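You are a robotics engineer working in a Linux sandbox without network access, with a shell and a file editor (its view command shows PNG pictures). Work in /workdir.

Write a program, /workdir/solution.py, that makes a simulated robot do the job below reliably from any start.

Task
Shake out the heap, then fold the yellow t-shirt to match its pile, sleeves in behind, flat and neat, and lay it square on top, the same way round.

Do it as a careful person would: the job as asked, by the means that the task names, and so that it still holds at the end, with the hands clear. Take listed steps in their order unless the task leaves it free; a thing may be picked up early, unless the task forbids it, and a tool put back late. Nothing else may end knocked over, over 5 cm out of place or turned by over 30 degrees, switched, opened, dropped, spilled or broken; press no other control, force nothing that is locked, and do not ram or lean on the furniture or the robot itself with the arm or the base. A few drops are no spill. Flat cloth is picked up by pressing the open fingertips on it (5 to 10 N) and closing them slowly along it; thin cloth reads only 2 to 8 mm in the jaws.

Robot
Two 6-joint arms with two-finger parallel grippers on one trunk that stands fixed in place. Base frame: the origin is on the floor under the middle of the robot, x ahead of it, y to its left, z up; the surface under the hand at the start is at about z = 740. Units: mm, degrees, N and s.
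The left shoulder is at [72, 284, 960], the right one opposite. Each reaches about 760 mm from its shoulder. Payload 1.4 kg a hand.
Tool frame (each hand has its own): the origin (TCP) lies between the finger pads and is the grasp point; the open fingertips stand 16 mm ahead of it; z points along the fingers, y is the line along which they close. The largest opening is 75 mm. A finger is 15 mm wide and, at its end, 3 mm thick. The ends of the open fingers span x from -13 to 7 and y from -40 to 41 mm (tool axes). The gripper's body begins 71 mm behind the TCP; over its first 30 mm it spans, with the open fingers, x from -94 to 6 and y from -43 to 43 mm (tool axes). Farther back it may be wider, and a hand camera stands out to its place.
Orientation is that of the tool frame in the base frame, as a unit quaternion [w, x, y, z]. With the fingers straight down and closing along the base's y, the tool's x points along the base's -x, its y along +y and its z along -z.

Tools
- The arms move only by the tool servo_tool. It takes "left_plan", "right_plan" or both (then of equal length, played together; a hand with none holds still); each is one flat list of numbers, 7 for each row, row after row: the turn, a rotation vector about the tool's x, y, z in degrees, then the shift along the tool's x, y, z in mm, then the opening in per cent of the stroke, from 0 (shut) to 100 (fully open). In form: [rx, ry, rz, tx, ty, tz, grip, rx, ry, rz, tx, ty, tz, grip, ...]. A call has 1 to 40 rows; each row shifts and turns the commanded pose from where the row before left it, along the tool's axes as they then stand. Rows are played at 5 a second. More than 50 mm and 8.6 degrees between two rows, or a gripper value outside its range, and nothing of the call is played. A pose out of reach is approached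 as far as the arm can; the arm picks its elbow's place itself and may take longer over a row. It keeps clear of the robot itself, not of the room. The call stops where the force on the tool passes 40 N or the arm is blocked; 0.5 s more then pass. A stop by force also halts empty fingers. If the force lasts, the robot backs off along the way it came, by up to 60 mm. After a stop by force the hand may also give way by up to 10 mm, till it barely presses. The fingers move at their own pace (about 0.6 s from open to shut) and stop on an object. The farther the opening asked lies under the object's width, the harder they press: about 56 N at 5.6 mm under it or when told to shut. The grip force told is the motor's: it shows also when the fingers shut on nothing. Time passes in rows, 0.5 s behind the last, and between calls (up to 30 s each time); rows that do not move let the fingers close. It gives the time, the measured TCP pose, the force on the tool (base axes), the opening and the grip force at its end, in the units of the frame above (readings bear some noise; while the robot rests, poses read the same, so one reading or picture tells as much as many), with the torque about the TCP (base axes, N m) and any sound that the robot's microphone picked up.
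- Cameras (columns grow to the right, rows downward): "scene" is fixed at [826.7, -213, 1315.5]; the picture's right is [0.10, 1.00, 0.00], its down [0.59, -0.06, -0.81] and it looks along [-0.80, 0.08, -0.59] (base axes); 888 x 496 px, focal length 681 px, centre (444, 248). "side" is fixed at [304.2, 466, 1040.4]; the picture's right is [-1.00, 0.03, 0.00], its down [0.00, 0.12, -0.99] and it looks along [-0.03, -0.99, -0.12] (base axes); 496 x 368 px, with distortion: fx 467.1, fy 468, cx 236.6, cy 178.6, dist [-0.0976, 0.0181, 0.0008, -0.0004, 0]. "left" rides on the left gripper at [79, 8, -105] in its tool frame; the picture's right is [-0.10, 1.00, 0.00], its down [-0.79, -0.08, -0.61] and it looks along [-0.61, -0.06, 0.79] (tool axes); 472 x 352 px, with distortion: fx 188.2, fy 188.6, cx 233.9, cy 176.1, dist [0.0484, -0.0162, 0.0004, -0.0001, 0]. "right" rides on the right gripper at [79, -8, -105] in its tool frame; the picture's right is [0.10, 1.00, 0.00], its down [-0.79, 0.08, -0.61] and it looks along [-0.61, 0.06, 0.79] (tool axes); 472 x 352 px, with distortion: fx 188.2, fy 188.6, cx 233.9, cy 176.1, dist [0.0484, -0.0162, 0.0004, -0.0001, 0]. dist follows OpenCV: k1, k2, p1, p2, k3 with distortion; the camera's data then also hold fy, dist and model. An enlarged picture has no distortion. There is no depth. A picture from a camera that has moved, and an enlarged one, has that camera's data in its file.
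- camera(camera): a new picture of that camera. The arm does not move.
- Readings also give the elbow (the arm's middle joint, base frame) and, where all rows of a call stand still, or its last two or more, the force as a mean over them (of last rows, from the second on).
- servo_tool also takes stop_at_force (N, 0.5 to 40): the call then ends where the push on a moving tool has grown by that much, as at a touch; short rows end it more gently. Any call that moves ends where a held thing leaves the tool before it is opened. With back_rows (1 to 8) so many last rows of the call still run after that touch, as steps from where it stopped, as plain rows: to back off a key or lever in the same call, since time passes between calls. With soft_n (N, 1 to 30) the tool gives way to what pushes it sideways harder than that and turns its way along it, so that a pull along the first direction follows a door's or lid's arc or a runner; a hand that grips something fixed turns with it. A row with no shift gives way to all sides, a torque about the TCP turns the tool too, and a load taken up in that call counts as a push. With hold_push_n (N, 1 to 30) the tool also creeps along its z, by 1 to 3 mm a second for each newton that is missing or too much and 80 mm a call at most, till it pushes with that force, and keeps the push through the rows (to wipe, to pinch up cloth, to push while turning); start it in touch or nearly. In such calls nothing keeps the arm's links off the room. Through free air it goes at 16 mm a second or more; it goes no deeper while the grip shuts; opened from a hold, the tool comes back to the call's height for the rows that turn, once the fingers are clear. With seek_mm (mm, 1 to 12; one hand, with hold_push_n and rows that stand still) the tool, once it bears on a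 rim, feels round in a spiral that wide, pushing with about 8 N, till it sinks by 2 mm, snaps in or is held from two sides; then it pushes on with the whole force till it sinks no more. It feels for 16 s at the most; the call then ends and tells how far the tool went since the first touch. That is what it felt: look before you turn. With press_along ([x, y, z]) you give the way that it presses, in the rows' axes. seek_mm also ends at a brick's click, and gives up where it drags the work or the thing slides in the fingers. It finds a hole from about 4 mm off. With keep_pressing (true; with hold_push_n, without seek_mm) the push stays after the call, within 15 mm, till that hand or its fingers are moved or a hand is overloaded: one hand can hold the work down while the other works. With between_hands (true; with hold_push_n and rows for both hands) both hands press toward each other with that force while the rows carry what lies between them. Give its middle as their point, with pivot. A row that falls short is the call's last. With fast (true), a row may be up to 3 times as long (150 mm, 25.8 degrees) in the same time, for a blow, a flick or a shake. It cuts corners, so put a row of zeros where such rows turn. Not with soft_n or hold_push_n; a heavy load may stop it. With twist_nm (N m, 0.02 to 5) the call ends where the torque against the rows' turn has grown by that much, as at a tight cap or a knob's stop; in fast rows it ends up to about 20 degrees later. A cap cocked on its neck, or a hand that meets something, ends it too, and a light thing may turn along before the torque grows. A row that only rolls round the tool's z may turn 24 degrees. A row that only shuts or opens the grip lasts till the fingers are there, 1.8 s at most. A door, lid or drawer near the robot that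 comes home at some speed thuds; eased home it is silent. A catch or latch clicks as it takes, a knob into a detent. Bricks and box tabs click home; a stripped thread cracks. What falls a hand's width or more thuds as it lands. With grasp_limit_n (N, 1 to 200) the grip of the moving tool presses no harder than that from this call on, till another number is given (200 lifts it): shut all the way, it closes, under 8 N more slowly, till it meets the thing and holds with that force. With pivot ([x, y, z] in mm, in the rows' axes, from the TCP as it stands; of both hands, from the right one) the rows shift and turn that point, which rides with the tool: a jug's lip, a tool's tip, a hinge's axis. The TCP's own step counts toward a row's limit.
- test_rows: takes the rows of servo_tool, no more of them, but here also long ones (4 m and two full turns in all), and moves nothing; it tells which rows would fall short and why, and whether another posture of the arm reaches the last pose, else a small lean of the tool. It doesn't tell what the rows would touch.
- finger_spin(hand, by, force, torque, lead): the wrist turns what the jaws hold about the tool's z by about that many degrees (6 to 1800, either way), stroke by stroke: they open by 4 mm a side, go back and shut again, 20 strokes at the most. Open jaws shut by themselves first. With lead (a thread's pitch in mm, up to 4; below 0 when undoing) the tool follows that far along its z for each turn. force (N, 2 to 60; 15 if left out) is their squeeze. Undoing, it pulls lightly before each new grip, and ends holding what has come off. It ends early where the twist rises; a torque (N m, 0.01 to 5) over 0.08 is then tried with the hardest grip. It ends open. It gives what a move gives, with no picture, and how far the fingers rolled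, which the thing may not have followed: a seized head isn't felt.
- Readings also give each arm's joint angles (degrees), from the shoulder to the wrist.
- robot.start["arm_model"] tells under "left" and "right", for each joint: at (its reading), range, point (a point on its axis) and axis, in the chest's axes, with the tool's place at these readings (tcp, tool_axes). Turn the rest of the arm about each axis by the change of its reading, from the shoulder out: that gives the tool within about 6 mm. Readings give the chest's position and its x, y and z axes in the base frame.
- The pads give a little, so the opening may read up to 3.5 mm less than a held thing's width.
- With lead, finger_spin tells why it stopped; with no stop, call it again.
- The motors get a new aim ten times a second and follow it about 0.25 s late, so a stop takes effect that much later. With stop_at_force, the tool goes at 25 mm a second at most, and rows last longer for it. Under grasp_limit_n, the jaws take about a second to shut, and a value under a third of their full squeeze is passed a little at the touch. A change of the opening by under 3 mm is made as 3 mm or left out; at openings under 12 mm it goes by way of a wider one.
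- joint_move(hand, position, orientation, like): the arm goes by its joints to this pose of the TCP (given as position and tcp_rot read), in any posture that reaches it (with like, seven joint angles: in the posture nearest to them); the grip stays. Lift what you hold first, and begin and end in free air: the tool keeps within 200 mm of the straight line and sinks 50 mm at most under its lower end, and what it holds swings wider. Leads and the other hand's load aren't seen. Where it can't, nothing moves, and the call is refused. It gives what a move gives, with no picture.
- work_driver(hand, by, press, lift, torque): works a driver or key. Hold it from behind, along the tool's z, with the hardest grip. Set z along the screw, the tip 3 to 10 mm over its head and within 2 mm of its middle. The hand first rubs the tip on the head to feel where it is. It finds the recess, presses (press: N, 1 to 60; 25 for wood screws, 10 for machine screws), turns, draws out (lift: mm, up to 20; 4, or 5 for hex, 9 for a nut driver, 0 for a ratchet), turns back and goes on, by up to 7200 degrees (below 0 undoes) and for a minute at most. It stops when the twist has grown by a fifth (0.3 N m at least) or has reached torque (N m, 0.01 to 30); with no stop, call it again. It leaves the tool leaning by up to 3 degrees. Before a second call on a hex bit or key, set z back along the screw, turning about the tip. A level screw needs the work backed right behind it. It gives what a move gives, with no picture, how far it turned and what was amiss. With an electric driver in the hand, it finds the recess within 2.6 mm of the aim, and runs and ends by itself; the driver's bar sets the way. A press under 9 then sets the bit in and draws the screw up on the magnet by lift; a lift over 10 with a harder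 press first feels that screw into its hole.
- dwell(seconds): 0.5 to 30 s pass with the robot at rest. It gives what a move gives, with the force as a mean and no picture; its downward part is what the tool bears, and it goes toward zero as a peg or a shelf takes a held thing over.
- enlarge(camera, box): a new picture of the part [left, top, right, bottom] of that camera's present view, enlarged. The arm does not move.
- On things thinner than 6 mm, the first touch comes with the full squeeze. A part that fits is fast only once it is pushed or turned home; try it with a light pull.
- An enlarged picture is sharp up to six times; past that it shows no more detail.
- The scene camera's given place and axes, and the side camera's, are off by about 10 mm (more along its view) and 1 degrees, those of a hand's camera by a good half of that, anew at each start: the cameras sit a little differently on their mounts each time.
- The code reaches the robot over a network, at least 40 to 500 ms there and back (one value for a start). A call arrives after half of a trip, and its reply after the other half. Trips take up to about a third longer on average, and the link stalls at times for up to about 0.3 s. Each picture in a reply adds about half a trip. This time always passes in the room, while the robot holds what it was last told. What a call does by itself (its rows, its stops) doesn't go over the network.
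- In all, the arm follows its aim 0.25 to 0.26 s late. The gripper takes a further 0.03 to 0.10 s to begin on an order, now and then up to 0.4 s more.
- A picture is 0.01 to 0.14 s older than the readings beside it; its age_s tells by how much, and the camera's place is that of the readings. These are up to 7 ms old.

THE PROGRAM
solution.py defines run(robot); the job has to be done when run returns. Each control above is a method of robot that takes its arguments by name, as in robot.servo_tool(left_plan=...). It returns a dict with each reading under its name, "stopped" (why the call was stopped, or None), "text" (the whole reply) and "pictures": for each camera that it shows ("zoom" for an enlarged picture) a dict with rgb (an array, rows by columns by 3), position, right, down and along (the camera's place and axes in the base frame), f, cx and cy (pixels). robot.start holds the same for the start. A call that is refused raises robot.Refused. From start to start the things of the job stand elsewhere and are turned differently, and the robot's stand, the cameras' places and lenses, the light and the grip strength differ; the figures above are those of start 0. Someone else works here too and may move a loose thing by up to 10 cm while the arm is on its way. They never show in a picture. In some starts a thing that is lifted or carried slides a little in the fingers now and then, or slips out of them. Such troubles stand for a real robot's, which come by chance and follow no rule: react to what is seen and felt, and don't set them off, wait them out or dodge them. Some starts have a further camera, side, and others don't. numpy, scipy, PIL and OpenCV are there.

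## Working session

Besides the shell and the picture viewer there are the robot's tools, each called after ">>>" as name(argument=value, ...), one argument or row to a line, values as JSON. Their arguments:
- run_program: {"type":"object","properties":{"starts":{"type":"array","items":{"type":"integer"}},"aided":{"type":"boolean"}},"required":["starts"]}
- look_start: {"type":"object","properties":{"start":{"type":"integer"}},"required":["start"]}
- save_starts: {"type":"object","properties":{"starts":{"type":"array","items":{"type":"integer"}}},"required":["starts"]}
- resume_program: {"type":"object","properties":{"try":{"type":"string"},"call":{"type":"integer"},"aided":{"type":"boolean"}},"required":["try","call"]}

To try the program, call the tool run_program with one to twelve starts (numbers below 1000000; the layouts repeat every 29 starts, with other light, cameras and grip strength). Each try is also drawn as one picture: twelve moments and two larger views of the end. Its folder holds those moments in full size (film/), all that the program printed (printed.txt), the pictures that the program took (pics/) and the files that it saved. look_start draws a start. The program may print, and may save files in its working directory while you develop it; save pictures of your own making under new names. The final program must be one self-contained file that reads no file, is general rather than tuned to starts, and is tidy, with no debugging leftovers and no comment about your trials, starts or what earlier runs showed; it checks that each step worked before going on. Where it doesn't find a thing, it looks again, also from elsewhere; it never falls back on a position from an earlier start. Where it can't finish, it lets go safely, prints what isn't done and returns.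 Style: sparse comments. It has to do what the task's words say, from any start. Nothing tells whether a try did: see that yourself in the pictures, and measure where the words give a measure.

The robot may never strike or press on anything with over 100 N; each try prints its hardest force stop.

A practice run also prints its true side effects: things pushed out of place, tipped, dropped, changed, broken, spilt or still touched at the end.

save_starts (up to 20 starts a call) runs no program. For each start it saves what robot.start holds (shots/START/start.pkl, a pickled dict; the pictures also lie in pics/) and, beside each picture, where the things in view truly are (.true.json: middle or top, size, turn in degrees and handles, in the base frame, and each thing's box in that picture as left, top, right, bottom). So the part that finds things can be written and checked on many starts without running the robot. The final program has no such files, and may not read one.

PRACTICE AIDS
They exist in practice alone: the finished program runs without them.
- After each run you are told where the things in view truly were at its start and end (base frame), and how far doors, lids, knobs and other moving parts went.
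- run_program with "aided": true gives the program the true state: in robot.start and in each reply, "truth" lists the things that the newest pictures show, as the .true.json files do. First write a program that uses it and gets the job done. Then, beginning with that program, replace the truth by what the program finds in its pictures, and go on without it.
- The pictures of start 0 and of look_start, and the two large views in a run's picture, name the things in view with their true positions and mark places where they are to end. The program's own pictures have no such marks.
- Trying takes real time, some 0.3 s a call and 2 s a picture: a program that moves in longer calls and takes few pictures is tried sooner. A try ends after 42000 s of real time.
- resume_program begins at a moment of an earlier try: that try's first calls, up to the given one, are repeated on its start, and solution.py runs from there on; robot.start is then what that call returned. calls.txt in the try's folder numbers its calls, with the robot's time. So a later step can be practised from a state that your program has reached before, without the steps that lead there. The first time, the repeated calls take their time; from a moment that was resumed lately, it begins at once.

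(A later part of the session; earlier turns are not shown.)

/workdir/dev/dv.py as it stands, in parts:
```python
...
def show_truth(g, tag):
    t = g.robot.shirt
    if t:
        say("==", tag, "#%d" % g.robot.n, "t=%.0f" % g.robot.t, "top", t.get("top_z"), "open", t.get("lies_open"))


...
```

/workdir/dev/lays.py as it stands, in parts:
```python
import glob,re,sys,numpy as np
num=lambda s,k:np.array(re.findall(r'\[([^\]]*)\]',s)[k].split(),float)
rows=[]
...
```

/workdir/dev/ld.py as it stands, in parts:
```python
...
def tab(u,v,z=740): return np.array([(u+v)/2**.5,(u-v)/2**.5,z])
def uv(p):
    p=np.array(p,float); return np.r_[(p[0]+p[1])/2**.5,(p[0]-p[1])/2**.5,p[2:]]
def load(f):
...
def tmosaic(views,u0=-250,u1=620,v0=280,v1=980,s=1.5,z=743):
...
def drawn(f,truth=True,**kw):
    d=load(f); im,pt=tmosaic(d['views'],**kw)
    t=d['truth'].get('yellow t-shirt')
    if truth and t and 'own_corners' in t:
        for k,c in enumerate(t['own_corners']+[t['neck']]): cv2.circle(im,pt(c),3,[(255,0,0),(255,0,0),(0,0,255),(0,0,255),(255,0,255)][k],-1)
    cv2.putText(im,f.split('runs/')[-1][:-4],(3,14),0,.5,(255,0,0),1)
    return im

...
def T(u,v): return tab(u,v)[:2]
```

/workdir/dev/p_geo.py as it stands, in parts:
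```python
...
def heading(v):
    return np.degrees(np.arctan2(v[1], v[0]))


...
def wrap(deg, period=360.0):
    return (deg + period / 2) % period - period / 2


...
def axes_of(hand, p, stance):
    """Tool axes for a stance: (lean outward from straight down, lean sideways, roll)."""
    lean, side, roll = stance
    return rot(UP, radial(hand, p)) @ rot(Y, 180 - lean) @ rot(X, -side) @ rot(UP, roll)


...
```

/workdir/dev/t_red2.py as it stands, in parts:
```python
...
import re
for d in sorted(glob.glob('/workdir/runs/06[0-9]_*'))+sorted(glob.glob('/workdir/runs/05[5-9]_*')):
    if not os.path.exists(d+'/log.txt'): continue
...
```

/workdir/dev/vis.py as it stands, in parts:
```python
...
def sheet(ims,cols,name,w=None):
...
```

>>> run_program(
  starts=[4,11,12,13,16,17,28,1,2,21,5,20],
  aided=true,
)

```text
start 4: the program ran to its end; ended at 629 s after 389 calls; force stops 0; side effects: none; picture: runs/066_start4/film.png
truly, at the start (base frame, mm): yellow t-shirt middle [398.0, -245.0, 773.0], its own corners (two of the hem, then the upper outer ends) [[473.0, -299.0, 750.0], [434.0, -225.0, 741.0], [389.0, -142.0, 745.0], [367.0, -335.0, 741.0]], the middle of its top edge [311.0, -214.0, 745.0], 21% lying open; steel pot middle [198.0, -467.0, 768.0], turned 135.0 degrees; brass sieve middle [136.0, -508.0, 764.0], turned 135.0 degrees; splash ring middle [98.0, -567.0, 747.0], turned 135.0 degrees; washer lid middle [19.0, -589.0, 750.0], turned 135.0 degrees; wooden caddy middle [251.0, -675.0, 756.0], turned -135.0 degrees
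truly, at the end (base frame, mm): yellow t-shirt middle [751.0, -94.0, 793.0], its own corners (two of the hem, then the upper outer ends) [[826.0, -98.0, 790.0], [804.0, -147.0, 787.0], [791.0, -89.0, 792.0], [733.0, -108.0, 785.0]], the middle of its top edge [840.0, -148.0, 785.0], 30% lying open; steel pot middle [198.0, -467.0, 768.0], turned 135.0 degrees; door middle [475.0, 546.0, 999.0], turned to 0.0 degrees (shut 0.0, open 100.0); brass sieve middle [136.0, -508.0, 764.0], turned 135.0 degrees; splash ring middle [98.0, -567.0, 747.0], turned 135.0 degrees; door lever middle [679.0, 342.0, 1021.0], turned to -0.0 degrees (shut 0.0, open 40.0); wooden caddy middle [251.0, -675.0, 756.0], turned -135.0 degrees; washer lid middle [19.0, -589.0, 750.0], turned 135.0 degrees
truly, parts that move: door turns from 0 (shut) to 100 (open) degrees: 0 at the start, 0 to 0 on the way, 0 at the end; door lever turns from 0 (shut) to 40 (open) degrees: -0 at the start, -0 to -0 on the way, -0 at the end

start 11: the program ran to its end; ended at 536 s after 367 calls; force stops 0; side effects: none; picture: runs/066_start11/film.png
truly, at the start (base frame, mm): yellow t-shirt middle [401.0, -243.0, 773.0], its own corners (two of the hem, then the upper outer ends) [[326.0, -189.0, 750.0], [365.0, -263.0, 741.0], [410.0, -346.0, 745.0], [432.0, -153.0, 741.0]], the middle of its top edge [488.0, -274.0, 745.0], 21% lying open; steel pot middle [198.0, -467.0, 768.0], turned 135.0 degrees; door middle [475.0, 546.0, 999.0], turned to 0.0 degrees (shut 0.0, open 100.0); brass sieve middle [136.0, -508.0, 764.0], turned 135.0 degrees; door lever middle [679.0, 342.0, 1021.0], turned to -0.0 degrees (shut 0.0, open 40.0); splash ring middle [98.0, -567.0,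 747.0], turned 135.0 degrees; wooden caddy middle [251.0, -675.0, 756.0], turned -135.0 degrees; washer lid middle [19.0, -589.0, 750.0], turned 135.0 degrees
truly, at the end (base frame, mm): yellow t-shirt middle [738.0, -22.0, 793.0], its own corners (two of the hem, then the upper outer ends) [[793.0, -70.0, 787.0], [758.0, -90.0, 793.0], [758.0, -41.0, 786.0], [764.0, 8.0, 785.0]], the middle of its top edge [807.0, -84.0, 787.0], 31% lying open; steel pot middle [198.0, -467.0, 768.0], turned 135.0 degrees; door middle [475.0, 546.0, 999.0], turned to 0.0 degrees (shut 0.0, open 100.0); brass sieve middle [136.0, -508.0, 764.0], turned 135.0 degrees; splash ring middle [98.0, -567.0, 747.0], turned 135.0 degrees; wooden caddy middle [249.0, -677.0, 756.0], turned -135.0 degrees; door lever middle [679.0, 342.0, 1021.0], turned to -0.0 degrees (shut 0.0, open 40.0)
truly, parts that move: door turns from 0 (shut) to 100 (open) degrees: 0 at the start, 0 to 0 on the way, 0 at the end; door lever turns from 0 (shut) to 40 (open) degrees: -0 at the start, -0 to -0 on the way, -0 at the end

start 12: the program ran to its end; ended at 563 s after 349 calls; force stops 0; side effects: none; picture: runs/066_start12/film.png
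truly, at the start (base frame, mm): yellow t-shirt middle [398.0, -245.0, 773.0], its own corners (two of the hem, then the upper outer ends) [[473.0, -299.0, 750.0], [434.0, -225.0, 741.0], [389.0, -142.0, 745.0], [367.0, -335.0, 741.0]], the middle of its top edge [311.0, -214.0, 745.0], 21% lying open; steel pot middle [198.0, -467.0, 768.0], turned 135.0 degrees; wooden caddy middle [251.0, -675.0, 756.0], turned -135.0 degrees
truly, at the end (base frame, mm): yellow t-shirt middle [677.0, -39.0, 793.0], its own corners (two of the hem, then the upper outer ends) [[753.0, -50.0, 790.0], [729.0, -83.0, 786.0], [693.0, -17.0, 798.0], [667.0, -45.0, 785.0]], the middle of its top edge [734.0, -109.0, 796.0], 30% lying open; steel pot middle [198.0, -467.0, 768.0], turned 135.0 degrees; door middle [475.0, 546.0, 999.0], turned to 0.0 degrees (shut 0.0, open 100.0); brass sieve middle [136.0, -508.0, 764.0], turned 135.0 degrees; wooden caddy middle [251.0, -675.0, 756.0], turned -135.0 degrees
truly, parts that move: door turns from 0 (shut) to 100 (open) degrees: 0 at the start, 0 to 0 on the way, 0 at the end; door lever turns from 0 (shut) to 40 (open) degrees: -0 at the start, -0 to -0 on the way, -0 at the end

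start 13: the program ran to its end; ended at 643 s after 451 calls; force stops 0; side effects: none; picture: runs/066_start13/film.png
truly, at the start (base frame, mm): yellow t-shirt middle [398.0, -245.0, 773.0], its own corners (two of the hem, then the upper outer ends) [[473.0, -299.0, 750.0], [434.0, -225.0, 741.0], [389.0, -142.0, 745.0], [367.0, -335.0, 741.0]], the middle of its top edge [311.0, -214.0, 745.0], 21% lying open; steel pot middle [198.0, -467.0, 768.0], turned 135.0 degrees; door middle [475.0, 546.0, 999.0], turned to 0.0 degrees (shut 0.0, open 100.0); brass sieve middle [136.0, -508.0, 764.0], turned 135.0 degrees; splash ring middle [98.0, -567.0, 747.0], turned 135.0 degrees; door lever middle [679.0, 342.0, 1021.0], turned to -0.0 degrees (shut 0.0, open 40.0); wooden caddy middle [251.0, -675.0, 756.0], turned -135.0 degrees; washer lid middle [19.0, -589.0, 750.0], turned 135.0 degrees
truly, at the end (base frame, mm): yellow t-shirt middle [367.0, -347.0, 746.0], its own corners (two of the hem, then the upper outer ends) [[226.0, -222.0, 710.0], [457.0, -265.0, 759.0], [460.0, -573.0, 761.0], [376.0, -157.0, 744.0]], the middle of its top edge [490.0, -359.0, 742.0], 57% lying open; steel pot middle [198.0, -467.0, 768.0], turned 135.0 degrees; door middle [475.0, 546.0, 999.0], turned to 0.0 degrees (shut 0.0, open 100.0); brass sieve middle [136.0, -508.0, 764.0], turned 135.0 degrees; splash ring middle [98.0, -567.0, 747.0], turned 135.0 degrees; door lever middle [679.0, 342.0, 1021.0], turned to -0.0 degrees (shut 0.0, open 40.0); wooden caddy middle [248.0, -677.0, 756.0], turned -135.0 degrees; washer lid middle [19.0, -589.0, 750.0], turned 135.0 degrees
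truly, parts that move: door turns from 0 (shut) to 100 (open) degrees: 0 at the start, 0 to 0 on the way, 0 at the end; door lever turns from 0 (shut) to 40 (open) degrees: -0 at the start, -0 to -0 on the way, -0 at the end

start 16: the program ran to its end; ended at 568 s after 384 calls; force stops 0; side effects: none; picture: runs/066_start16/film.png
truly, at the start (base frame, mm): yellow t-shirt middle [436.0, -279.0, 773.0], its own corners (two of the hem, then the upper outer ends) [[361.0, -224.0, 750.0], [400.0, -298.0, 741.0], [445.0, -381.0, 745.0], [468.0, -188.0, 741.0]], the middle of its top edge [524.0, -309.0, 745.0], 21% lying open; steel pot middle [233.0, -502.0, 768.0], turned 135.0 degrees; brass sieve middle [171.0, -543.0, 764.0], turned 135.0 degrees; splash ring middle [133.0, -602.0, 747.0], turned 135.0 degrees
truly, at the end (base frame, mm): yellow t-shirt middle [352.0, -384.0, 750.0], its own corners (two of the hem, then the upper outer ends) [[543.0, -502.0, 742.0], [369.0, -524.0, 746.0], [282.0, -320.0, 781.0], [346.0, -296.0, 748.0]], the middle of its top edge [274.0, -305.0, 766.0], 44% lying open; steel pot middle [233.0, -502.0, 768.0], turned 135.0 degrees; door middle [511.0, 511.0, 999.0], turned to 0.0 degrees (shut 0.0, open 100.0); brass sieve middle [171.0, -543.0, 764.0], turned 135.0 degrees; splash ring middle [133.0, -602.0, 747.0], turned 135.0 degrees; door lever middle [715.0, 306.0, 1021.0], turned to -0.0 degrees (shut 0.0, open 40.0); wooden caddy middle [286.0, -711.0, 756.0], turned -135.0 degrees; washer lid middle [54.0, -624.0, 750.0], turned 135.0 degrees
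truly, parts that move: door turns from 0 (shut) to 100 (open) degrees: 0 at the start, 0 to 0 on the way, 0 at the end; door lever turns from 0 (shut) to 40 (open) degrees: -0 at the start, -0 to -0 on the way, -0 at the end

start 17: the program ran to its end; ended at 529 s after 378 calls; force stops 0; side effects: none; picture: runs/066_start17/film.png
truly, at the start (base frame, mm): yellow t-shirt middle [398.0, -245.0, 773.0], its own corners (two of the hem, then the upper outer ends) [[473.0, -299.0, 750.0], [434.0, -225.0, 741.0], [389.0, -142.0, 745.0], [367.0, -335.0, 741.0]], the middle of its top edge [311.0, -214.0, 745.0], 21% lying open; steel pot middle [198.0, -467.0, 768.0], turned 135.0 degrees; brass sieve middle [136.0, -508.0, 764.0], turned 135.0 degrees; splash ring middle [98.0, -567.0, 747.0], turned 135.0 degrees; wooden caddy middle [251.0, -675.0, 756.0], turned -135.0 degrees; washer lid middle [19.0, -589.0, 750.0], turned 135.0 degrees
truly, at the end (base frame, mm): yellow t-shirt middle [707.0, -43.0, 794.0], its own corners (two of the hem, then the upper outer ends) [[802.0, -83.0, 786.0], [730.0, -92.0, 786.0], [726.0, -48.0, 790.0], [673.0, -59.0, 786.0]], the middle of its top edge [756.0, -133.0, 789.0], 29% lying open; steel pot middle [198.0, -467.0, 768.0], turned 135.0 degrees; door middle [475.0, 546.0, 999.0], turned to 0.0 degrees (shut 0.0, open 100.0); brass sieve middle [136.0, -508.0, 764.0], turned 135.0 degrees; splash ring middle [98.0, -567.0, 747.0], turned 135.0 degrees; door lever middle [679.0, 342.0, 1021.0], turned to -0.0 degrees (shut 0.0, open 40.0); wooden caddy middle [251.0, -675.0, 756.0], turned -135.0 degrees; washer lid middle [19.0, -589.0, 750.0], turned 135.0 degrees
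truly, parts that move: door turns from 0 (shut) to 100 (open) degrees: 0 at the start, 0 to 0 on the way, 0 at the end; door lever turns from 0 (shut) to 40 (open) degrees: -0 at the start, -0 to -0 on the way, -0 at the end

start 28: the program ran to its end; ended at 612 s after 386 calls; force stops 0; side effects: none; picture: runs/066_start28/film.png
truly, at the start (base frame, mm): yellow t-shirt middle [434.0, -209.0, 773.0], its own corners (two of the hem, then the upper outer ends) [[509.0, -264.0, 750.0], [469.0, -190.0, 741.0], [424.0, -107.0, 745.0], [402.0, -300.0, 741.0]], the middle of its top edge [346.0, -178.0, 745.0], 21% lying open; steel pot middle [233.0, -431.0, 768.0], turned 135.0 degrees; brass sieve middle [171.0, -472.0, 764.0], turned 135.0 degrees; splash ring middle [133.0, -532.0, 747.0], turned 135.0 degrees; wooden caddy middle [286.0, -640.0, 756.0], turned -135.0 degrees; washer lid middle [54.0, -554.0, 750.0], turned 135.0 degrees
truly, at the end (base frame, mm): yellow t-shirt middle [713.0, 10.0, 794.0], its own corners (two of the hem, then the upper outer ends) [[773.0, -28.0, 789.0], [740.0, -36.0, 790.0], [711.0, 10.0, 804.0], [717.0, -14.0, 790.0]], the middle of its top edge [757.0, -66.0, 793.0], 29% lying open; steel pot middle [233.0, -431.0, 768.0], turned 135.0 degrees; brass sieve middle [171.0, -472.0, 764.0], turned 135.0 degrees; splash ring middle [133.0, -532.0, 747.0], turned 135.0 degrees; door middle [511.0, 581.0, 999.0], turned to 0.0 degrees (shut 0.0, open 100.0); wooden caddy middle [286.0, -640.0, 756.0], turned -135.0 degrees; washer lid middle [54.0, -554.0, 750.0], turned 135.0 degrees
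truly, parts that move: door turns from 0 (shut) to 100 (open) degrees: 0 at the start, 0 to 0 on the way, 0 at the end; door lever turns from 0 (shut) to 40 (open) degrees: -0 at the start, -0 to -0 on the way, -0 at the end

start 1: the program ran to its end; ended at 931 s after 556 calls; force stops 0; side effects: tee pile was pushed out of place; picture: runs/066_start1/film.png
truly, at the start (base frame, mm): yellow t-shirt middle [434.0, -209.0, 773.0], its own corners (two of the hem, then the upper outer ends) [[509.0, -264.0, 750.0], [469.0, -190.0, 741.0], [424.0, -107.0, 745.0], [402.0, -300.0, 741.0]], the middle of its top edge [346.0, -178.0, 745.0], 21% lying open; steel pot middle [233.0, -431.0, 768.0], turned 135.0 degrees; brass sieve middle [171.0, -472.0, 764.0], turned 135.0 degrees; splash ring middle [133.0, -532.0, 747.0], turned 135.0 degrees; wooden caddy middle [286.0, -640.0, 756.0], turned -135.0 degrees; washer lid middle [54.0, -554.0, 750.0], turned 135.0 degrees
truly, at the end (base frame, mm): yellow t-shirt middle [738.0, -64.0, 794.0], its own corners (two of the hem, then the upper outer ends) [[786.0, -109.0, 787.0], [775.0, -123.0, 790.0], [759.0, -62.0, 798.0], [692.0, -65.0, 786.0]], the middle of its top edge [813.0, -126.0, 787.0], 27% lying open; steel pot middle [233.0, -431.0, 768.0], turned 135.0 degrees; brass sieve middle [171.0, -472.0, 764.0], turned 135.0 degrees; splash ring middle [133.0, -532.0, 747.0], turned 135.0 degrees; wooden caddy middle [286.0, -640.0, 756.0], turned -135.0 degrees; door middle [511.0, 581.0, 999.0], turned to 0.0 degrees (shut 0.0, open 100.0); washer lid middle [54.0, -554.0, 750.0], turned 135.0 degrees; door lever middle [715.0, 377.0, 1021.0], turned to -0.0 degrees (shut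 0.0, open 40.0)
truly, parts that move: door turns from 0 (shut) to 100 (open) degrees: 0 at the start, 0 to 0 on the way, 0 at the end; door lever turns from 0 (shut) to 40 (open) degrees: -0 at the start, -0 to -0 on the way, -0 at the end

start 2: the program ran to its end; ended at 575 s after 386 calls; force stops 0; side effects: tee pile was pushed out of place; picture: runs/066_start2/film.png
truly, at the start (base frame, mm): yellow t-shirt middle [398.0, -315.0, 773.0], its own corners (two of the hem, then the upper outer ends) [[473.0, -370.0, 750.0], [434.0, -296.0, 741.0], [389.0, -213.0, 745.0], [367.0, -406.0, 741.0]], the middle of its top edge [311.0, -285.0, 745.0], 21% lying open; steel pot middle [198.0, -537.0, 768.0], turned 135.0 degrees; brass sieve middle [136.0, -578.0, 764.0], turned 135.0 degrees; splash ring middle [98.0, -638.0, 747.0], turned 135.0 degrees; wooden caddy middle [251.0, -746.0, 756.0], turned -135.0 degrees; washer lid middle [19.0, -660.0, 750.0], turned 135.0 degrees
truly, at the end (base frame, mm): yellow t-shirt middle [406.0, -381.0, 744.0], its own corners (two of the hem, then the upper outer ends) [[486.0, -250.0, 751.0], [253.0, -293.0, 665.0], [453.0, -218.0, 741.0], [552.0, -547.0, 744.0]], the middle of its top edge [517.0, -450.0, 742.0], 51% lying open; door middle [475.0, 475.0, 999.0], turned to 0.0 degrees (shut 0.0, open 100.0); steel pot middle [198.0, -537.0, 768.0], turned 135.0 degrees; brass sieve middle [136.0, -578.0, 764.0], turned 135.0 degrees; splash ring middle [98.0, -638.0, 747.0], turned 135.0 degrees; wooden caddy middle [251.0, -746.0, 756.0], turned -135.0 degrees
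truly, parts that move: door turns from 0 (shut) to 100 (open) degrees: 0 at the start, 0 to 0 on the way, 0 at the end; door lever turns from 0 (shut) to 40 (open) degrees: -0 at the start, -0 to -0 on the way, -0 at the end

start 21: the program ran to its end; ended at 550 s after 399 calls; force stops 0; side effects: tee pile was pushed out of place; picture: runs/066_start21/film.png
truly, at the start (base frame, mm): yellow t-shirt middle [365.0, -349.0, 773.0], its own corners (two of the hem, then the upper outer ends) [[290.0, -295.0, 750.0], [330.0, -369.0, 741.0], [375.0, -452.0, 745.0], [397.0, -259.0, 741.0]], the middle of its top edge [453.0, -380.0, 745.0], 21% lying open; door middle [440.0, 440.0, 999.0], turned to 0.0 degrees (shut 0.0, open 100.0); steel pot middle [163.0, -573.0, 768.0], turned 135.0 degrees; door lever middle [644.0, 236.0, 1021.0], turned to -0.0 degrees (shut 0.0, open 40.0); brass sieve middle [100.0, -614.0, 764.0], turned 135.0 degrees
truly, at the end (base frame, mm): yellow t-shirt middle [466.0, -385.0, 744.0], its own corners (two of the hem, then the upper outer ends) [[383.0, -610.0, 759.0], [244.0, -386.0, 756.0], [429.0, -152.0, 745.0], [629.0, -429.0, 759.0]], the middle of its top edge [614.0, -291.0, 742.0], 93% lying open; door middle [440.0, 440.0, 999.0], turned to 0.0 degrees (shut 0.0, open 100.0); steel pot middle [163.0, -573.0, 768.0], turned 135.0 degrees; door lever middle [644.0, 236.0, 1021.0], turned to -0.0 degrees (shut 0.0, open 40.0); brass sieve middle [100.0, -614.0, 764.0], turned 135.0 degrees; splash ring middle [62.0, -673.0, 747.0], turned 135.0 degrees
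truly, parts that move: door turns from 0 (shut) to 100 (open) degrees: 0 at the start, 0 to 0 on the way, 0 at the end; door lever turns from 0 (shut) to 40 (open) degrees: -0 at the start, -0 to -0 on the way, -0 at the end

start 5: the program ran to its end; ended at 629 s after 416 calls; force stops 1, the hardest at 40 N; side effects: none; picture: runs/066_start5/film.png
truly, at the start (base frame, mm): yellow t-shirt middle [434.0, -351.0, 773.0], its own corners (two of the hem, then the upper outer ends) [[509.0, -405.0, 750.0], [469.0, -331.0, 741.0], [424.0, -248.0, 745.0], [402.0, -441.0, 741.0]], the middle of its top edge [346.0, -320.0, 745.0], 21% lying open; door middle [511.0, 440.0, 999.0], turned to 0.0 degrees (shut 0.0, open 100.0); steel pot middle [233.0, -573.0, 768.0], turned 135.0 degrees; brass sieve middle [171.0, -614.0, 764.0], turned 135.0 degrees; splash ring middle [133.0, -673.0, 747.0], turned 135.0 degrees; door lever middle [715.0, 236.0, 1021.0], turned to -0.0 degrees (shut 0.0, open 40.0); washer lid middle [54.0, -695.0, 750.0], turned 135.0 degrees
truly, at the end (base frame, mm): yellow t-shirt middle [762.0, -87.0, 794.0], its own corners (two of the hem, then the upper outer ends) [[824.0, -124.0, 795.0], [788.0, -149.0, 790.0], [794.0, -61.0, 803.0], [756.0, -109.0, 786.0]], the middle of its top edge [833.0, -142.0, 789.0], 28% lying open; door middle [511.0, 440.0, 999.0], turned to 0.0 degrees (shut 0.0, open 100.0); steel pot middle [233.0, -573.0, 768.0], turned 135.0 degrees; brass sieve middle [171.0, -614.0, 764.0], turned 135.0 degrees; splash ring middle [133.0, -673.0, 747.0], turned 135.0 degrees; door lever middle [715.0, 236.0, 1021.0], turned to -0.0 degrees (shut 0.0, open 40.0)
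truly, parts that move: door turns from 0 (shut) to 100 (open) degrees: 0 at the start, 0 to 0 on the way, 0 at the end; door lever turns from 0 (shut) to 40 (open) degrees: -0 at the start, -0 to -0 on the way, -0 at the end

start 20: the program ran to its end; ended at 656 s after 435 calls; force stops 0; side effects: none; picture: runs/066_start20/film.png
truly, at the start (base frame, mm): yellow t-shirt middle [398.0, -245.0, 773.0], its own corners (two of the hem, then the upper outer ends) [[473.0, -299.0, 750.0], [434.0, -225.0, 741.0], [389.0, -142.0, 745.0], [367.0, -335.0, 741.0]], the middle of its top edge [311.0, -214.0, 745.0], 21% lying open; steel pot middle [198.0, -467.0, 768.0], turned 135.0 degrees; brass sieve middle [136.0, -508.0, 764.0], turned 135.0 degrees; splash ring middle [98.0, -567.0, 747.0], turned 135.0 degrees; wooden caddy middle [251.0, -675.0, 756.0], turned -135.0 degrees
truly, at the end (base frame, mm): yellow t-shirt middle [432.0, -313.0, 745.0], its own corners (two of the hem, then the upper outer ends) [[361.0, -542.0, 753.0], [234.0, -288.0, 754.0], [403.0, -91.0, 744.0], [625.0, -367.0, 756.0]], the middle of its top edge [556.0, -218.0, 748.0], 86% lying open; steel pot middle [198.0, -467.0, 768.0], turned 135.0 degrees; door middle [475.0, 546.0, 999.0], turned to 0.0 degrees (shut 0.0, open 100.0); brass sieve middle [136.0, -508.0, 764.0], turned 135.0 degrees; splash ring middle [98.0, -567.0, 747.0], turned 135.0 degrees; door lever middle [679.0, 342.0, 1021.0], turned to -0.0 degrees (shut 0.0, open 40.0); wooden caddy middle [250.0, -676.0, 756.0], turned -135.0 degrees
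truly, parts that move: door turns from 0 (shut) to 100 (open) degrees: 0 at the start, 0 to 0 on the way, 0 at the end; door lever turns from 0 (shut) to 40 (open) degrees: -0 at the start, -0 to -0 on the way, -0 at the end
```

```bash
cd /workdir/dev; for s in 4 11 12 13 16 17 28 1 2 21 5 20; do echo "--- $s"; grep -E "FAILED|GAVE|END|CLOSE| fit " ../runs/066_start$s/log.txt | cut -c1-110 | sed 's/^    fit //' | awk '/^[0-9]/{printf "%.0f/%.0f/%.0f/%.2f/%s/%s; ", $1,$2,$3,$4,substr($5,1,1),($0 ~ /\] \[ *-/ ? "-" : "+"); next} {print "\n" $0}' | grep -v '^$'; done
```

```text
--- 4
17/57/20/0.22/T/-; 9/6/2/0.69/F/+; 4/211/4/0.98/F/-; 7/211/2/0.82/F/+; 9/180/13/0.86/F/-; 7/167/1/0.83/F/+; 5/215/5/0.98/F/-; 
END 629.0 home [470. 583.] pile [467. 594.] -14.6763916015625 [162. 193.] [188. 206.]
--- 11
16/87/20/0.22/F/+; 8/181/2/0.70/F/+; 4/219/4/0.98/F/-; 8/211/2/0.80/F/+; 4/182/4/0.96/F/-; 
END 535.9 home [502. 553.] pile [518. 545.] 2.4982757568359375 [168. 196.] [193. 189.]
--- 12
16/86/20/0.22/T/+; 8/19/2/0.69/F/+; 7/209/9/0.93/F/-; 4/207/3/0.98/T/+; 4/219/4/1.00/F/-; 
END 563.2 home [451. 493.] pile [456. 501.] 11.3099365234375 [161. 194.] [178. 192.]
--- 13
16/87/20/0.22/T/+; 8/18/3/0.70/F/+; 4/184/5/0.96/F/-; 8/181/2/0.81/F/+; 8/202/11/0.91/F/-; 4/176/3/0.92/T/+; 7/190/9/0.91/F/-; 10/201/14/0.73/F/-; 11/113/14/0.79/F/-; 
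    FAILED a pose was out of reach
11/59/6/0.68/F/-; 11/131/13/0.69/F/-; 13/137/18/0.60/F/-; 
    FAILED the fingers did not catch the cloth
11/0/6/0.53/F/+; 10/127/13/0.64/T/-; 12/184/13/0.82/F/+; 
GAVE UP the shirt could not be laid out flat
END 642.8 home [442. 618.] pile [442. 618.] 0.0 [160. 191.] [161. 191.]
--- 16
16/88/20/0.22/F/+; 12/0/8/0.40/F/+; 11/84/7/0.61/F/-; 
    FAILED a pose was out of reach
12/0/7/0.54/F/-; 12/0/8/0.47/F/+; 12/109/16/0.70/T/-; 
    FAILED stopped in row 17 (right hand): the arm was blocked; the commanded pose is now the measured one
12/106/16/0.70/T/-; 11/53/6/0.66/F/-; 13/146/19/0.56/F/-; 11/111/10/0.77/T/+; 12/0/8/0.46/F/+; 12/0/8/0.44/F/-; 
    FAILED the fingers did not catch the cloth
GAVE UP the shirt could not be laid out flat
END 568.3 home [402. 682.] pile [400. 680.] -0.40207672119140625 [160. 190.] [159. 189.]
--- 17
16/88/20/0.22/T/+; 8/23/2/0.70/F/+; 8/213/12/0.93/F/-; 5/199/3/0.95/T/+; 5/192/5/0.95/F/-; 7/200/1/0.82/F/+; 6/196/7/0.93/F/-; 
END 529.1 home [467. 534.] pile [475. 537.] 11.040938377380343 [160. 185.] [197. 193.]
--- 28
16/88/20/0.22/T/+; 8/36/2/0.70/F/+; 5/206/5/0.98/F/-; 4/216/3/1.01/T/+; 9/187/13/0.90/F/-; 4/191/2/0.95/T/+; 7/178/9/0.89/F/-; 
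END 611.5 home [483. 505.] pile [495. 501.] -15.524114608764677 [163. 194.] [213. 186.]
--- 1
16/90/20/0.22/T/+; 8/26/2/0.69/F/+; 4/216/5/0.97/F/-; 7/207/2/0.81/F/+; 9/180/13/0.87/F/-; 6/173/4/0.88/T/+; 12/94/12/0.78/F/+; 11/168/15/0.64/F/-; 11/151/10/0.81/T/+; 10/180/12/0.77/F/-; 10/131/10/0.80/T/+; 7/168/2/0.86/T/+; 5/179/6/0.93/F/-; 
GAVE UP the pile is not back in its place
END 930.8 home [481. 611.] pile [488. 566.] 4.071117401123075 [161. 191.] [181. 199.]
--- 2
17/58/20/0.22/T/-; 8/0/2/0.67/F/+; 4/213/4/0.99/F/-; 7/199/2/0.87/F/+; 10/135/5/0.72/F/+; 7/176/11/0.91/F/-; 12/169/17/0.80/F/-; 8/155/2/0.71/F/+; 
    FAILED stopped in row 11 (right hand): the held thing left the tool; the commanded pose is now the measure
12/32/8/0.59/F/-; 12/69/9/0.57/F/-; 11/150/8/0.74/F/+; 11/110/7/0.67/F/-; 12/79/11/0.78/F/+; 5/182/5/0.92/T/+; 11/145/7/0.75/T/+; 
GAVE UP the shirt could not be laid out flat
GAVE UP the pile is not back in its place
END 574.8 home [362. 606.] pile [437. 614.] 6.6977996826171875 [160. 193.] [162. 193.]
--- 21
16/83/20/0.22/F/+; 8/178/2/0.70/F/+; 
    FAILED stopped in row 6 (right hand): the held thing left the tool; the commanded pose is now the measured
14/134/20/0.35/F/-; 15/105/19/0.35/F/-; 11/0/7/0.68/F/-; 7/168/9/0.89/T/-; 
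CLOSE ['lay_again', 'open_heap', 'shake_and_lay', 'go'] gap now 18.920534581969974
    FAILED the arms would come too close
CLOSE ['release', '<lambda>', 'rise', 'go'] gap now 18.869506851228834
7/177/9/0.90/T/-; 12/73/9/0.69/F/+; 8/163/4/0.80/F/+; 9/171/14/0.84/T/-; 6/169/2/0.91/F/+; 8/168/3/0.75/F/+; 
GAVE UP the shirt could not be laid out flat
GAVE UP the pile is not back in its place
END 550.3 home [334. 654.] pile [429. 668.] -3.231311798095703 [162. 193.] [163. 192.]
--- 5
16/93/20/0.22/T/+; 8/26/2/0.67/F/+; 4/205/5/0.97/F/-; 
    FAILED the fingers did not catch the cloth
2/198/2/1.00/F/-; 
    FAILED stopped in row 6 (left hand): the force on the tool passed its limit at 40 N (the readings are from
    FAILED the fingers did not catch the cloth
END 629.4 home [456. 588.] pile [487. 595.] -9.63753890991211 [160. 191.] [204. 183.]
--- 20
17/56/20/0.22/T/-; 8/0/2/0.67/F/+; 4/178/4/0.95/F/-; 7/172/2/0.82/F/+; 8/186/10/0.89/F/-; 7/195/1/0.79/F/+; 10/167/14/0.85/F/-; 11/179/15/0.63/F/-; 11/116/10/0.77/T/+; 12/90/15/0.72/F/-; 7/204/2/0.74/F/+; 9/193/14/0.86/F/-; 6/196/6/0.92/T/+; 10/184/14/0.85/F/-; 7/194/1/0.83/F/+; 
GAVE UP the shirt could not be laid out flat
END 656.0 home [443. 502.] pile [443. 502.] -0.07179641723632812 [160. 190.] [160. 190.]
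```

```bash
cd /workdir/dev; cat > seq.py <<'E'
from ld import *
import re
# seq.py TRY[:a:b] ... : the states at each fit, with pinch places
ims=[]
for a in sys.argv[2:]:
    d,*r=a.split(':'); L=open('/workdir/runs/'+d+'/log.txt').read().split('\n')
    F=[i for i,l in enumerate(L) if l.startswith('    fit')]
    for i,j in list(zip(F,F[1:]+[F[-1]]))[slice(*map(int,r)) if r else slice(None)]:
        n=int(re.search(r'#(\d+)',L[i-1]).group(1)); D=load('/workdir/runs/%s/v%03d_shirt.pkl'%(d,n)); t=D['truth']['yellow t-shirt']
        im,pt=tmosaic(D['views'],-200,420,290,860,1.95,744)
        for k,c in enumerate(t['own_corners']+[t['neck']]): cv2.circle(im,pt(c),3,[(255,0,0),(255,0,0),(0,0,255),(0,0,255),(255,0,255)][k],-1)
        for l in L[i:j]:
            if l.startswith(('pinched','laid')):
                q=np.array(re.search(r'\[([^\]]*)\]',l).group(1).split(),float)
                cv2.drawMarker(im,pt(T(*q[:2])),(0,0,0) if l[0]=='p' else (255,255,255),cv2.MARKER_CROSS if l.split()[3]=='l' else cv2.MARKER_TILTED_CROSS,9,2)
        cv2.putText(im,'%s/%d %.2f'%(d[9:],n,t['lies_open']),(3,14),0,.5,(255,255,255),1)
        ims.append(im)
sheet(ims,int(sys.argv[1]),'a')
E
python3 seq.py 5 066_start20:1:11 066_start13:2:12
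```

```text
(no output)
```

View /workdir/v/a.jpg

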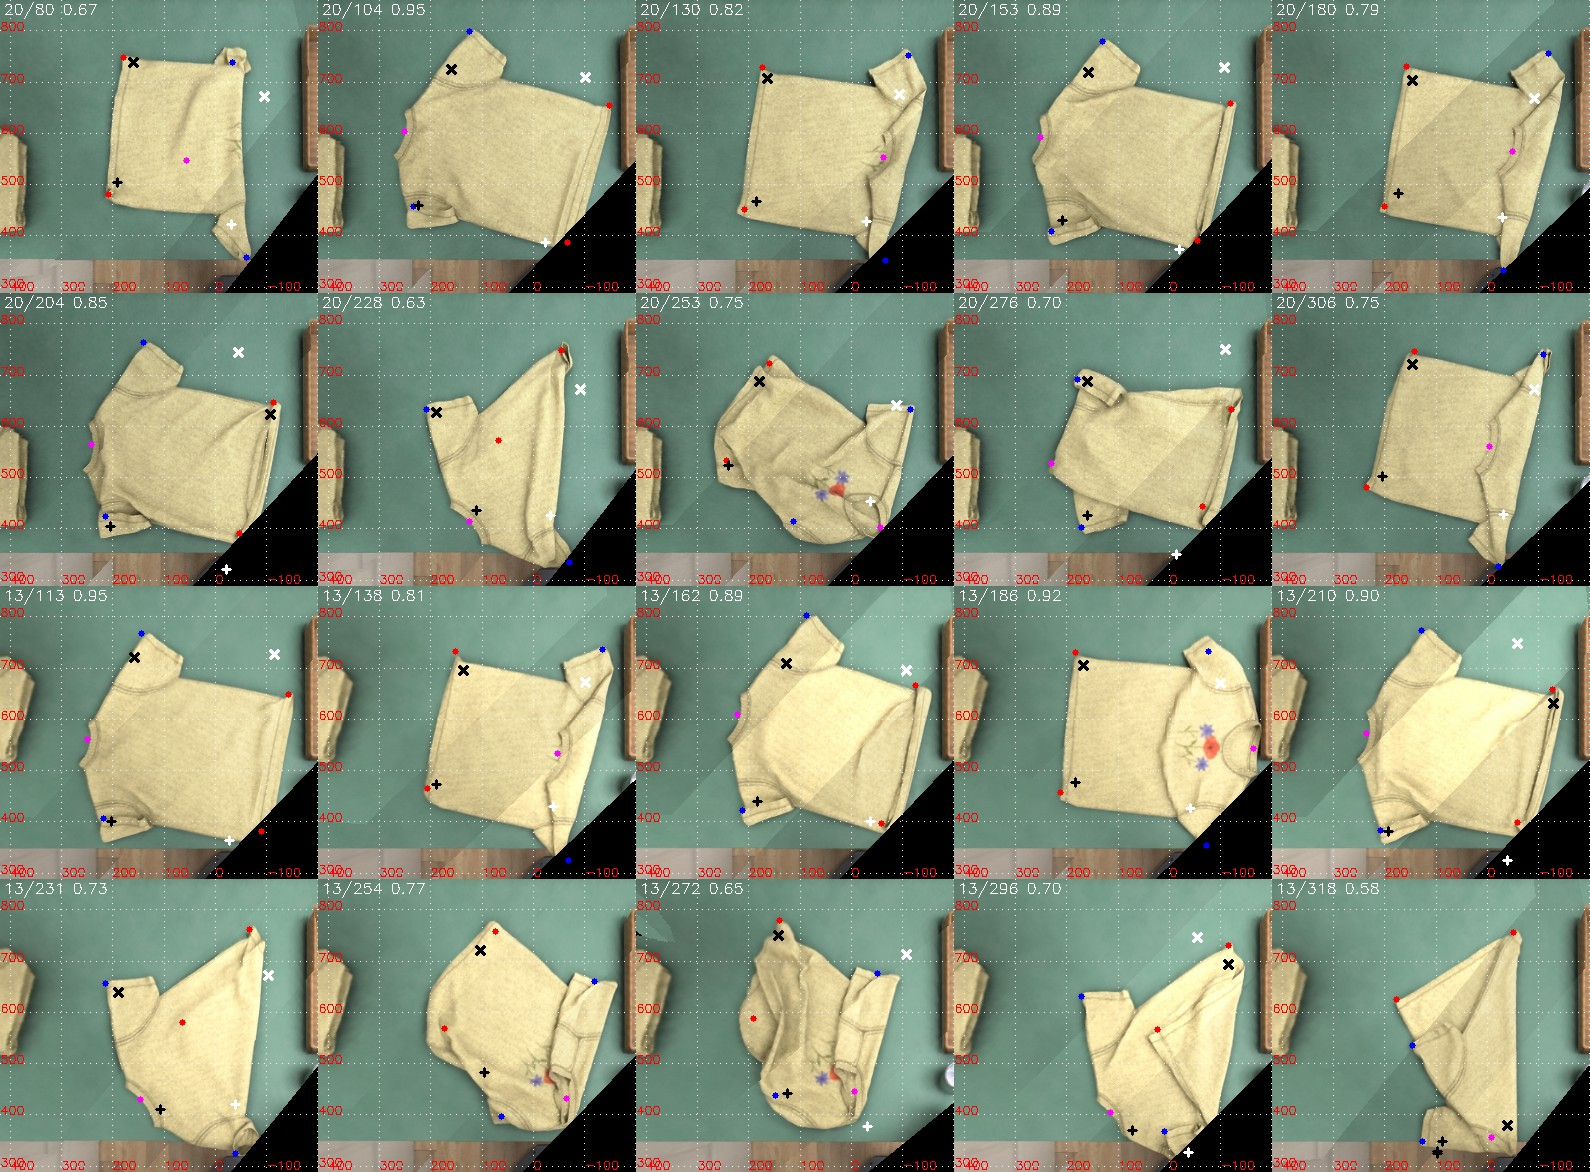

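```bash
cd /workdir/dev; cat > lays2.py <<'E'
from ld import *
import re
num=lambda s,k:np.array(re.findall(r'\[([^\]]*)\]',s)[k].split(),float)
rows=[]
for g in sys.argv[1:]:
  for d in sorted(glob.glob('/workdir/runs/'+g)):
    L=open(d+'/log.txt').read().split('\n'); F=[i for i,l in enumerate(L) if l.startswith('    fit')]
    for a,b in zip(F,F[1:]):
        fa,fb=L[a].split(),L[b].split(); S=L[a:b]
        if float(fa[3])>5 or any('FAILED' in l or 'side' in l for l in S): continue
        P={l.split()[3]:(num(l,0),num(l,-1),l.split('open')[1].split()[0]) for l in S if l.startswith('pinched')}
        laid=[l for l in S if l.startswith('laid')]
        neck,down=num(L[a],0),num(L[a],1)/100
        if len(P)<2 or not laid or down[0]<0: continue
        n=int(re.search(r'#(\d+)',L[b-1]).group(1)); m=int(re.search(r'#(\d+)',L[a-1]).group(1))
        t0=pickle.load(open(d+'/v%03d_shirt.pkl'%m,'rb'))['truth']['yellow t-shirt']
        t=pickle.load(open(d+'/v%03d_shirt.pkl'%n,'rb'))['truth']['yellow t-shirt']
        C=sorted([uv(c) for c in t['own_corners'][:2]],key=lambda c:c[1]); N=uv(t['neck'])
        C0=sorted([uv(c) for c in t0['own_corners'][:2]],key=lambda c:c[1])
        far=np.array([-down[1],down[0]])
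        p=tab(*P['r'][0]); y=uv(axes_of('right',p,P['r'][1])[:,1])[:2]; ang=wrap(heading(y)-heading(down)-45,180)+45
        loc=[(P[h][0]-c)[:2]@np.c_[down,far] for h,c in zip('lr',C0)]
        rows.append((ang,'%s/%d ang %.0f roll %.0f>%.0f L %s R %s open %s %s -> hem %s  cornerdist %.0f %.0f open %.2f'%(d[14:].replace('start',''),n,ang,P['r'][1][2],num(laid[1],-1)[2],loc[0].round(),loc[1].round(),P['l'][2],P['r'][2],fb[3],*[np.linalg.norm((c-N)[:2]) for c in C],t['lies_open'])))
for r in sorted(rows): print(r[1])
E
python3 lays2.py '064_*' '066_*'
```

```text
066_21/365 ang -10 roll 25>-61 L [67. 31.] R [-259. -231.] open 1.7 3.7 -> hem 2.63  cornerdist 223 259 open 0.72
064_26/144 ang -6 roll 30>15 L [-26.  19.] R [-19. -27.] open 1.9 2.6 -> hem 2.48  cornerdist 383 400 open 0.95
066_5/101 ang -5 roll 29>13 L [-21.  14.] R [-21. -12.] open 2.4 2.6 -> hem 4.98  cornerdist 383 401 open 0.97
064_5/101 ang -5 roll 30>14 L [-20.  17.] R [-21.  -6.] open 3.2 3.1 -> hem 2.47  cornerdist 376 402 open 0.97
066_20/104 ang -5 roll 30>17 L [-15.  25.] R [-20.  -7.] open 2.0 2.0 -> hem 3.66  cornerdist 385 403 open 0.95
066_28/199 ang 1 roll 35>33 L [-36.  21.] R [-26. -14.] open 2.6 3.6 -> hem 9.44  cornerdist 351 374 open 0.86
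064_17/446 ang 2 roll 38>21 L [-27.  28.] R [-23.  -6.] open 2.5 1.8 -> hem 4.08  cornerdist 370 384 open 0.93
066_17/149 ang 2 roll 34>26 L [-29.  26.] R [-18.  -6.] open 2.4 1.8 -> hem 5.39  cornerdist 386 384 open 0.93
064_7/224 ang 2 roll 31>23 L [-15.  35.] R [-18. -14.] open 2.5 1.9 -> hem 7.3  cornerdist 349 368 open 0.87
064_4/106 ang 2 roll 38>25 L [-31.  36.] R [-30.  -7.] open 2.5 2.2 -> hem 4.3  cornerdist 338 398 open 0.97
066_1/204 ang 2 roll 35>31 L [-20.  14.] R [-18.  27.] open 2.2 1.5 -> hem 11.98  cornerdist 287 302 open 0.76
064_13/207 ang 2 roll 34>25 L [-28.  13.] R [-22.  -8.] open 2.4 1.9 -> hem 3.29  cornerdist 312 332 open 0.82
066_4/101 ang 2 roll 39>24 L [-23.  30.] R [-29.  -2.] open 1.8 2.5 -> hem 4.43  cornerdist 344 405 open 0.95
066_17/197 ang 8 roll 46>30 L [-20.  13.] R [-22. -24.] open 2.8 1.9 -> hem 7.45  cornerdist 358 393 open 0.92
066_12/160 ang 9 roll 47>33 L [-33.  12.] R [-29. -27.] open 2.9 2.6 -> hem 4.21  cornerdist 381 397 open 0.99
066_13/210 ang 9 roll 46>31 L [-27.  20.] R [-17. -24.] open 2.9 1.9 -> hem 9.36  cornerdist 342 374 open 0.90
064_12/111 ang 9 roll 47>31 L [-21.  17.] R [-26. -16.] open 2.2 2.2 -> hem 2.48  cornerdist 390 403 open 0.94
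064_13/113 ang 9 roll 46>31 L [-23.  21.] R [-24. -16.] open 2.2 2.2 -> hem 10.14  cornerdist 315 400 open 0.87
066_4/196 ang 10 roll 36>31 L [-20.  27.] R [-25. -12.] open 1.8 2.2 -> hem 5.14  cornerdist 382 402 open 0.96
066_13/162 ang 26 roll -108>-108 L [-17.  11.] R [-22. -33.] open 3.1 2.9 -> hem 11.47  cornerdist 353 352 open 0.89
066_1/354 ang 27 roll -108>-108 L [-21.  27.] R [-20. -21.] open 2.7 1.8 -> hem 5.86  cornerdist 381 397 open 0.93
066_11/176 ang 28 roll -108>-108 L [-23.   4.] R [-25. -14.] open 1.7 1.5 -> hem 4.19  cornerdist 368 402 open 0.93
066_12/112 ang 29 roll -108>-108 L [-25.  13.] R [-26. -23.] open 2.4 1.7 -> hem 8.68  cornerdist 370 345 open 0.92
066_20/204 ang 29 roll -108>-108 L [-23.  29.] R [-15. -24.] open 2.5 1.8 -> hem 14.27  cornerdist 337 363 open 0.85
064_28/102 ang 29 roll -108>-108 L [-29.  27.] R [-25. -13.] open 2.6 2.2 -> hem 3.8  cornerdist 384 401 open 0.96
064_17/101 ang 29 roll -108>-108 L [-21.  17.] R [-26. -15.] open 2.8 1.9 -> hem 2.03  cornerdist 387 406 open 0.98
066_13/113 ang 30 roll -108>-108 L [-24.  17.] R [-17. -15.] open 3.4 1.7 -> hem 4.64  cornerdist 385 403 open 0.95
066_20/153 ang 30 roll -108>-108 L [-20.  19.] R [-13. -19.] open 2.5 1.8 -> hem 9.77  cornerdist 367 377 open 0.89
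066_28/103 ang 30 roll -108>-108 L [-26.  21.] R [-22. -16.] open 2.2 2.2 -> hem 5.46  cornerdist 376 399 open 0.97
066_2/110 ang 30 roll -108>-108 L [-30.  20.] R [-23. -18.] open 2.4 2.4 -> hem 4.2  cornerdist 385 408 open 0.97
066_21/293 ang 30 roll -108>-108 L [-22.  17.] R [-22. -13.] open 2.7 3.4 -> hem 13.93  cornerdist 359 334 open 0.81
064_19/149 ang 32 roll -108>-108 L [-19.  30.] R [-16. -20.] open 2.7 1.7 -> hem 4.1  cornerdist 386 396 open 0.90
066_1/107 ang 33 roll -108>-108 L [-17.  28.] R [-27. -13.] open 2.0 1.8 -> hem 4.73  cornerdist 379 384 open 0.96
064_14/126 ang 34 roll -108>-108 L [-25.  22.] R [-22. -29.] open 2.9 1.8 -> hem 1.45  cornerdist 381 406 open 0.95
066_11/128 ang 36 roll -108>-108 L [-29.  23.] R [-27. -22.] open 3.0 1.5 -> hem 4.49  cornerdist 385 404 open 0.96
064_11/126 ang 36 roll -108>-108 L [-34.  25.] R [-31. -19.] open 2.1 2.1 -> hem 4.55  cornerdist 382 403 open 0.96
066_2/170 ang 73 roll -46>-85 L [-37.  19.] R [-16. -37.] open 2.4 1.6 -> hem 10.91  cornerdist 368 356 open 0.89
064_17/307 ang 73 roll -46>-81 L [-30.  22.] R [-26. -23.] open 2.8 3.6 -> hem 12.69  cornerdist 356 347 open 0.89
066_20/330 ang 74 roll -52>-82 L [-25.  29.] R [ -2. -27.] open 3.0 3.2 -> hem 13.65  cornerdist 336 310 open 0.86
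064_13/161 ang 88 roll -39>-65 L [-22.  10.] R [-16. -28.] open 2.6 2.2 -> hem 12.73  cornerdist 346 323 open 0.88
066_1/155 ang 88 roll -34>-59 L [-19.  29.] R [ -3. -11.] open 2.0 3.2 -> hem 13.05  cornerdist 347 330 open 0.86
066_4/149 ang 89 roll -39>-66 L [-25.  22.] R [-22. -21.] open 2.5 2.9 -> hem 13.35  cornerdist 333 309 open 0.83
066_17/101 ang 89 roll -40>-65 L [-25.  29.] R [-19. -19.] open 2.2 2.3 -> hem 12.13  cornerdist 348 335 open 0.90
066_28/151 ang 93 roll -28>-47 L [-27.   1.] R [ -7. -36.] open 2.2 2.9 -> hem 12.6  cornerdist 360 314 open 0.87
064_7/178 ang 96 roll -24>-55 L [-13.  31.] R [  0. -23.] open 2.1 2.1 -> hem 10.17  cornerdist 366 337 open 0.87
064_17/353 ang 96 roll -30>-59 L [-27.  31.] R [-20. -22.] open 3.2 2.5 -> hem 12.94  cornerdist 369 308 open 0.88
```

```bash
cd /workdir/dev; python3 seq.py 5 066_start16:0:10 066_start21:1:11; grep -E "stretch|hung|pinched|laid|!!" ../runs/066_start16/log.txt | head -36 | cut -c1-140
```

```text
pinched  #59 t=97.9 l uv [169. 440. 755.] err [ 6. -0. -1.] F [ 1. -4.  0.] open 2.9 st [29.  0.  0.]
pinched  #59 t=97.9 r uv [ 47. 556. 746.] err [-4. -1. -6.] F [ 0.  0. -1.] open 2.3 st [ -0.  -0. -11.]
    stretch 240 238.83
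    stretch 290 287.11
    stretch 340 337.04
    stretch 390 386.89
    stretch 425.0 409.99
hung     #65 t=105.8 l uv [ 243.  345. 1161.] err [ 1.  8. -9.] F [-0.  4.  2.] open 2.9 st [ 51.   0. -30.]
hung     #65 t=105.8 r uv [ 229.  755. 1157.] err [  9.  -7. -13.] F [-0. -3. -1.] open 2.3 st [ 69.  -0. -53.]
laid     #69 t=114.0 l uv [-40. 334. 755.] err [ 4. 16. 10.] F [ 1. -2.  1.] open 2.9 st [ 30. -25. -30.]
laid     #69 t=114.0 r uv [-63. 735. 745.] err [ 2. -7. -1.] F [1. 0. 0.] open 2.3 st [ -0.  -0. -79.]
pinched  #88 t=142.6 l uv [247. 500. 757.] err [ 3. -1.  1.] F [-0. -2.  0.] open 0.0 st [43.  0.  0.]
pinched  #88 t=142.6 r uv [-38. 432. 751.] err [-1. -4. -2.] F [0. 0. 0.] open 3.5 st [-9.  8. 41.]
pinched  #93 t=148.9 l uv [244. 511. 760.] err [-2.  1.  3.] F [ 0. -4. -0.] open 2.6 st [44.  0. -0.]
    stretch 343.07 327.98
    stretch 393.07 347.36
hung     #96 t=154.7 l uv [ 243.  375. 1169.] err [ 3. 22. -0.] F [1. 7. 2.] open 2.6 st [ 52.   0. -30.]
hung     #96 t=154.7 r uv [ 235.  723. 1165.] err [ 14. -23.  -6.] F [-1. -5. -1.] open 3.2 st [ 66.  -0. -59.]
laid     #100 t=162.2 l uv [-54. 375. 756.] err [ 6. 19. 11.] F [-0.  3. -0.] open 2.6 st [ 33. -25. -30.]
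laid     #100 t=162.2 r uv [-76. 694. 748.] err [  2. -11.   1.] F [1. 0. 1.] open 3.2 st [ -0.  -0. -86.]
pinched  #115 t=183.5 l uv [ 29. 434. 763.] err [3. 0. 7.] F [0. 0. 0.] open 0.0 st [ 39.   8. -10.]
pinched  #115 t=183.5 r uv [ 54. 587. 749.] err [-0. -5. -7.] F [ 1.  0. -1.] open 2.3 st [-8. -3. 72.]
pinched  #120 t=189.8 l uv [ 21. 443. 757.] err [ 4.  1. -0.] F [ 2. -3. -0.] open 2.0 st [ 39.   9. -10.]
    stretch 210 208.02
    stretch 230 224.58
    stretch 250 239.66
    stretch 270 253.33
hung     #125 t=196.2 l uv [ 259.  470. 1175.] err [-5.  2.  5.] F [-2. -0. -3.] open 2.0 st [70.  0. 20.]
hung     #125 t=196.2 r uv [ 208.  718. 1161.] err [ 10. -12.  -9.] F [1. 0. 1.] open 2.3 st [ 55.  -0. 103.]
laid     #129 t=204.1 l uv [-43. 456. 759.] err [ 5. 10. 13.] F [-0. -0.  2.] open 2.0 st [ 51. -25.   9.]
laid     #129 t=204.1 r uv [-105.  688.  747.] err [ 5. -6.  1.] F [1. 1. 0.] open 2.3 st [-0. -0. 73.]
   !! call 140 the right forearm leant on something, up to 9 N
pinched  #145 t=227.2 l uv [ 84. 491. 766.] err [4. 2. 9.] F [ 0. -0. -1.] open 2.6 st [ 46.  10. -10.]
pinched  #145 t=227.2 r uv [108. 714. 759.] err [-0. -0.  3.] F [1. 0. 0.] open 1.7 st [   6.  -14. -108.]
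   !! call 146 left hand out of reach, approached as far as the arm can: row 3 (row 3: the arm would meet the other arm; short by 42.0 mm an
   !! call 149 left hand out of reach, approached as far as the arm can: row 1 (row 1: the arm would meet the other arm; short by 38.0 mm an
```

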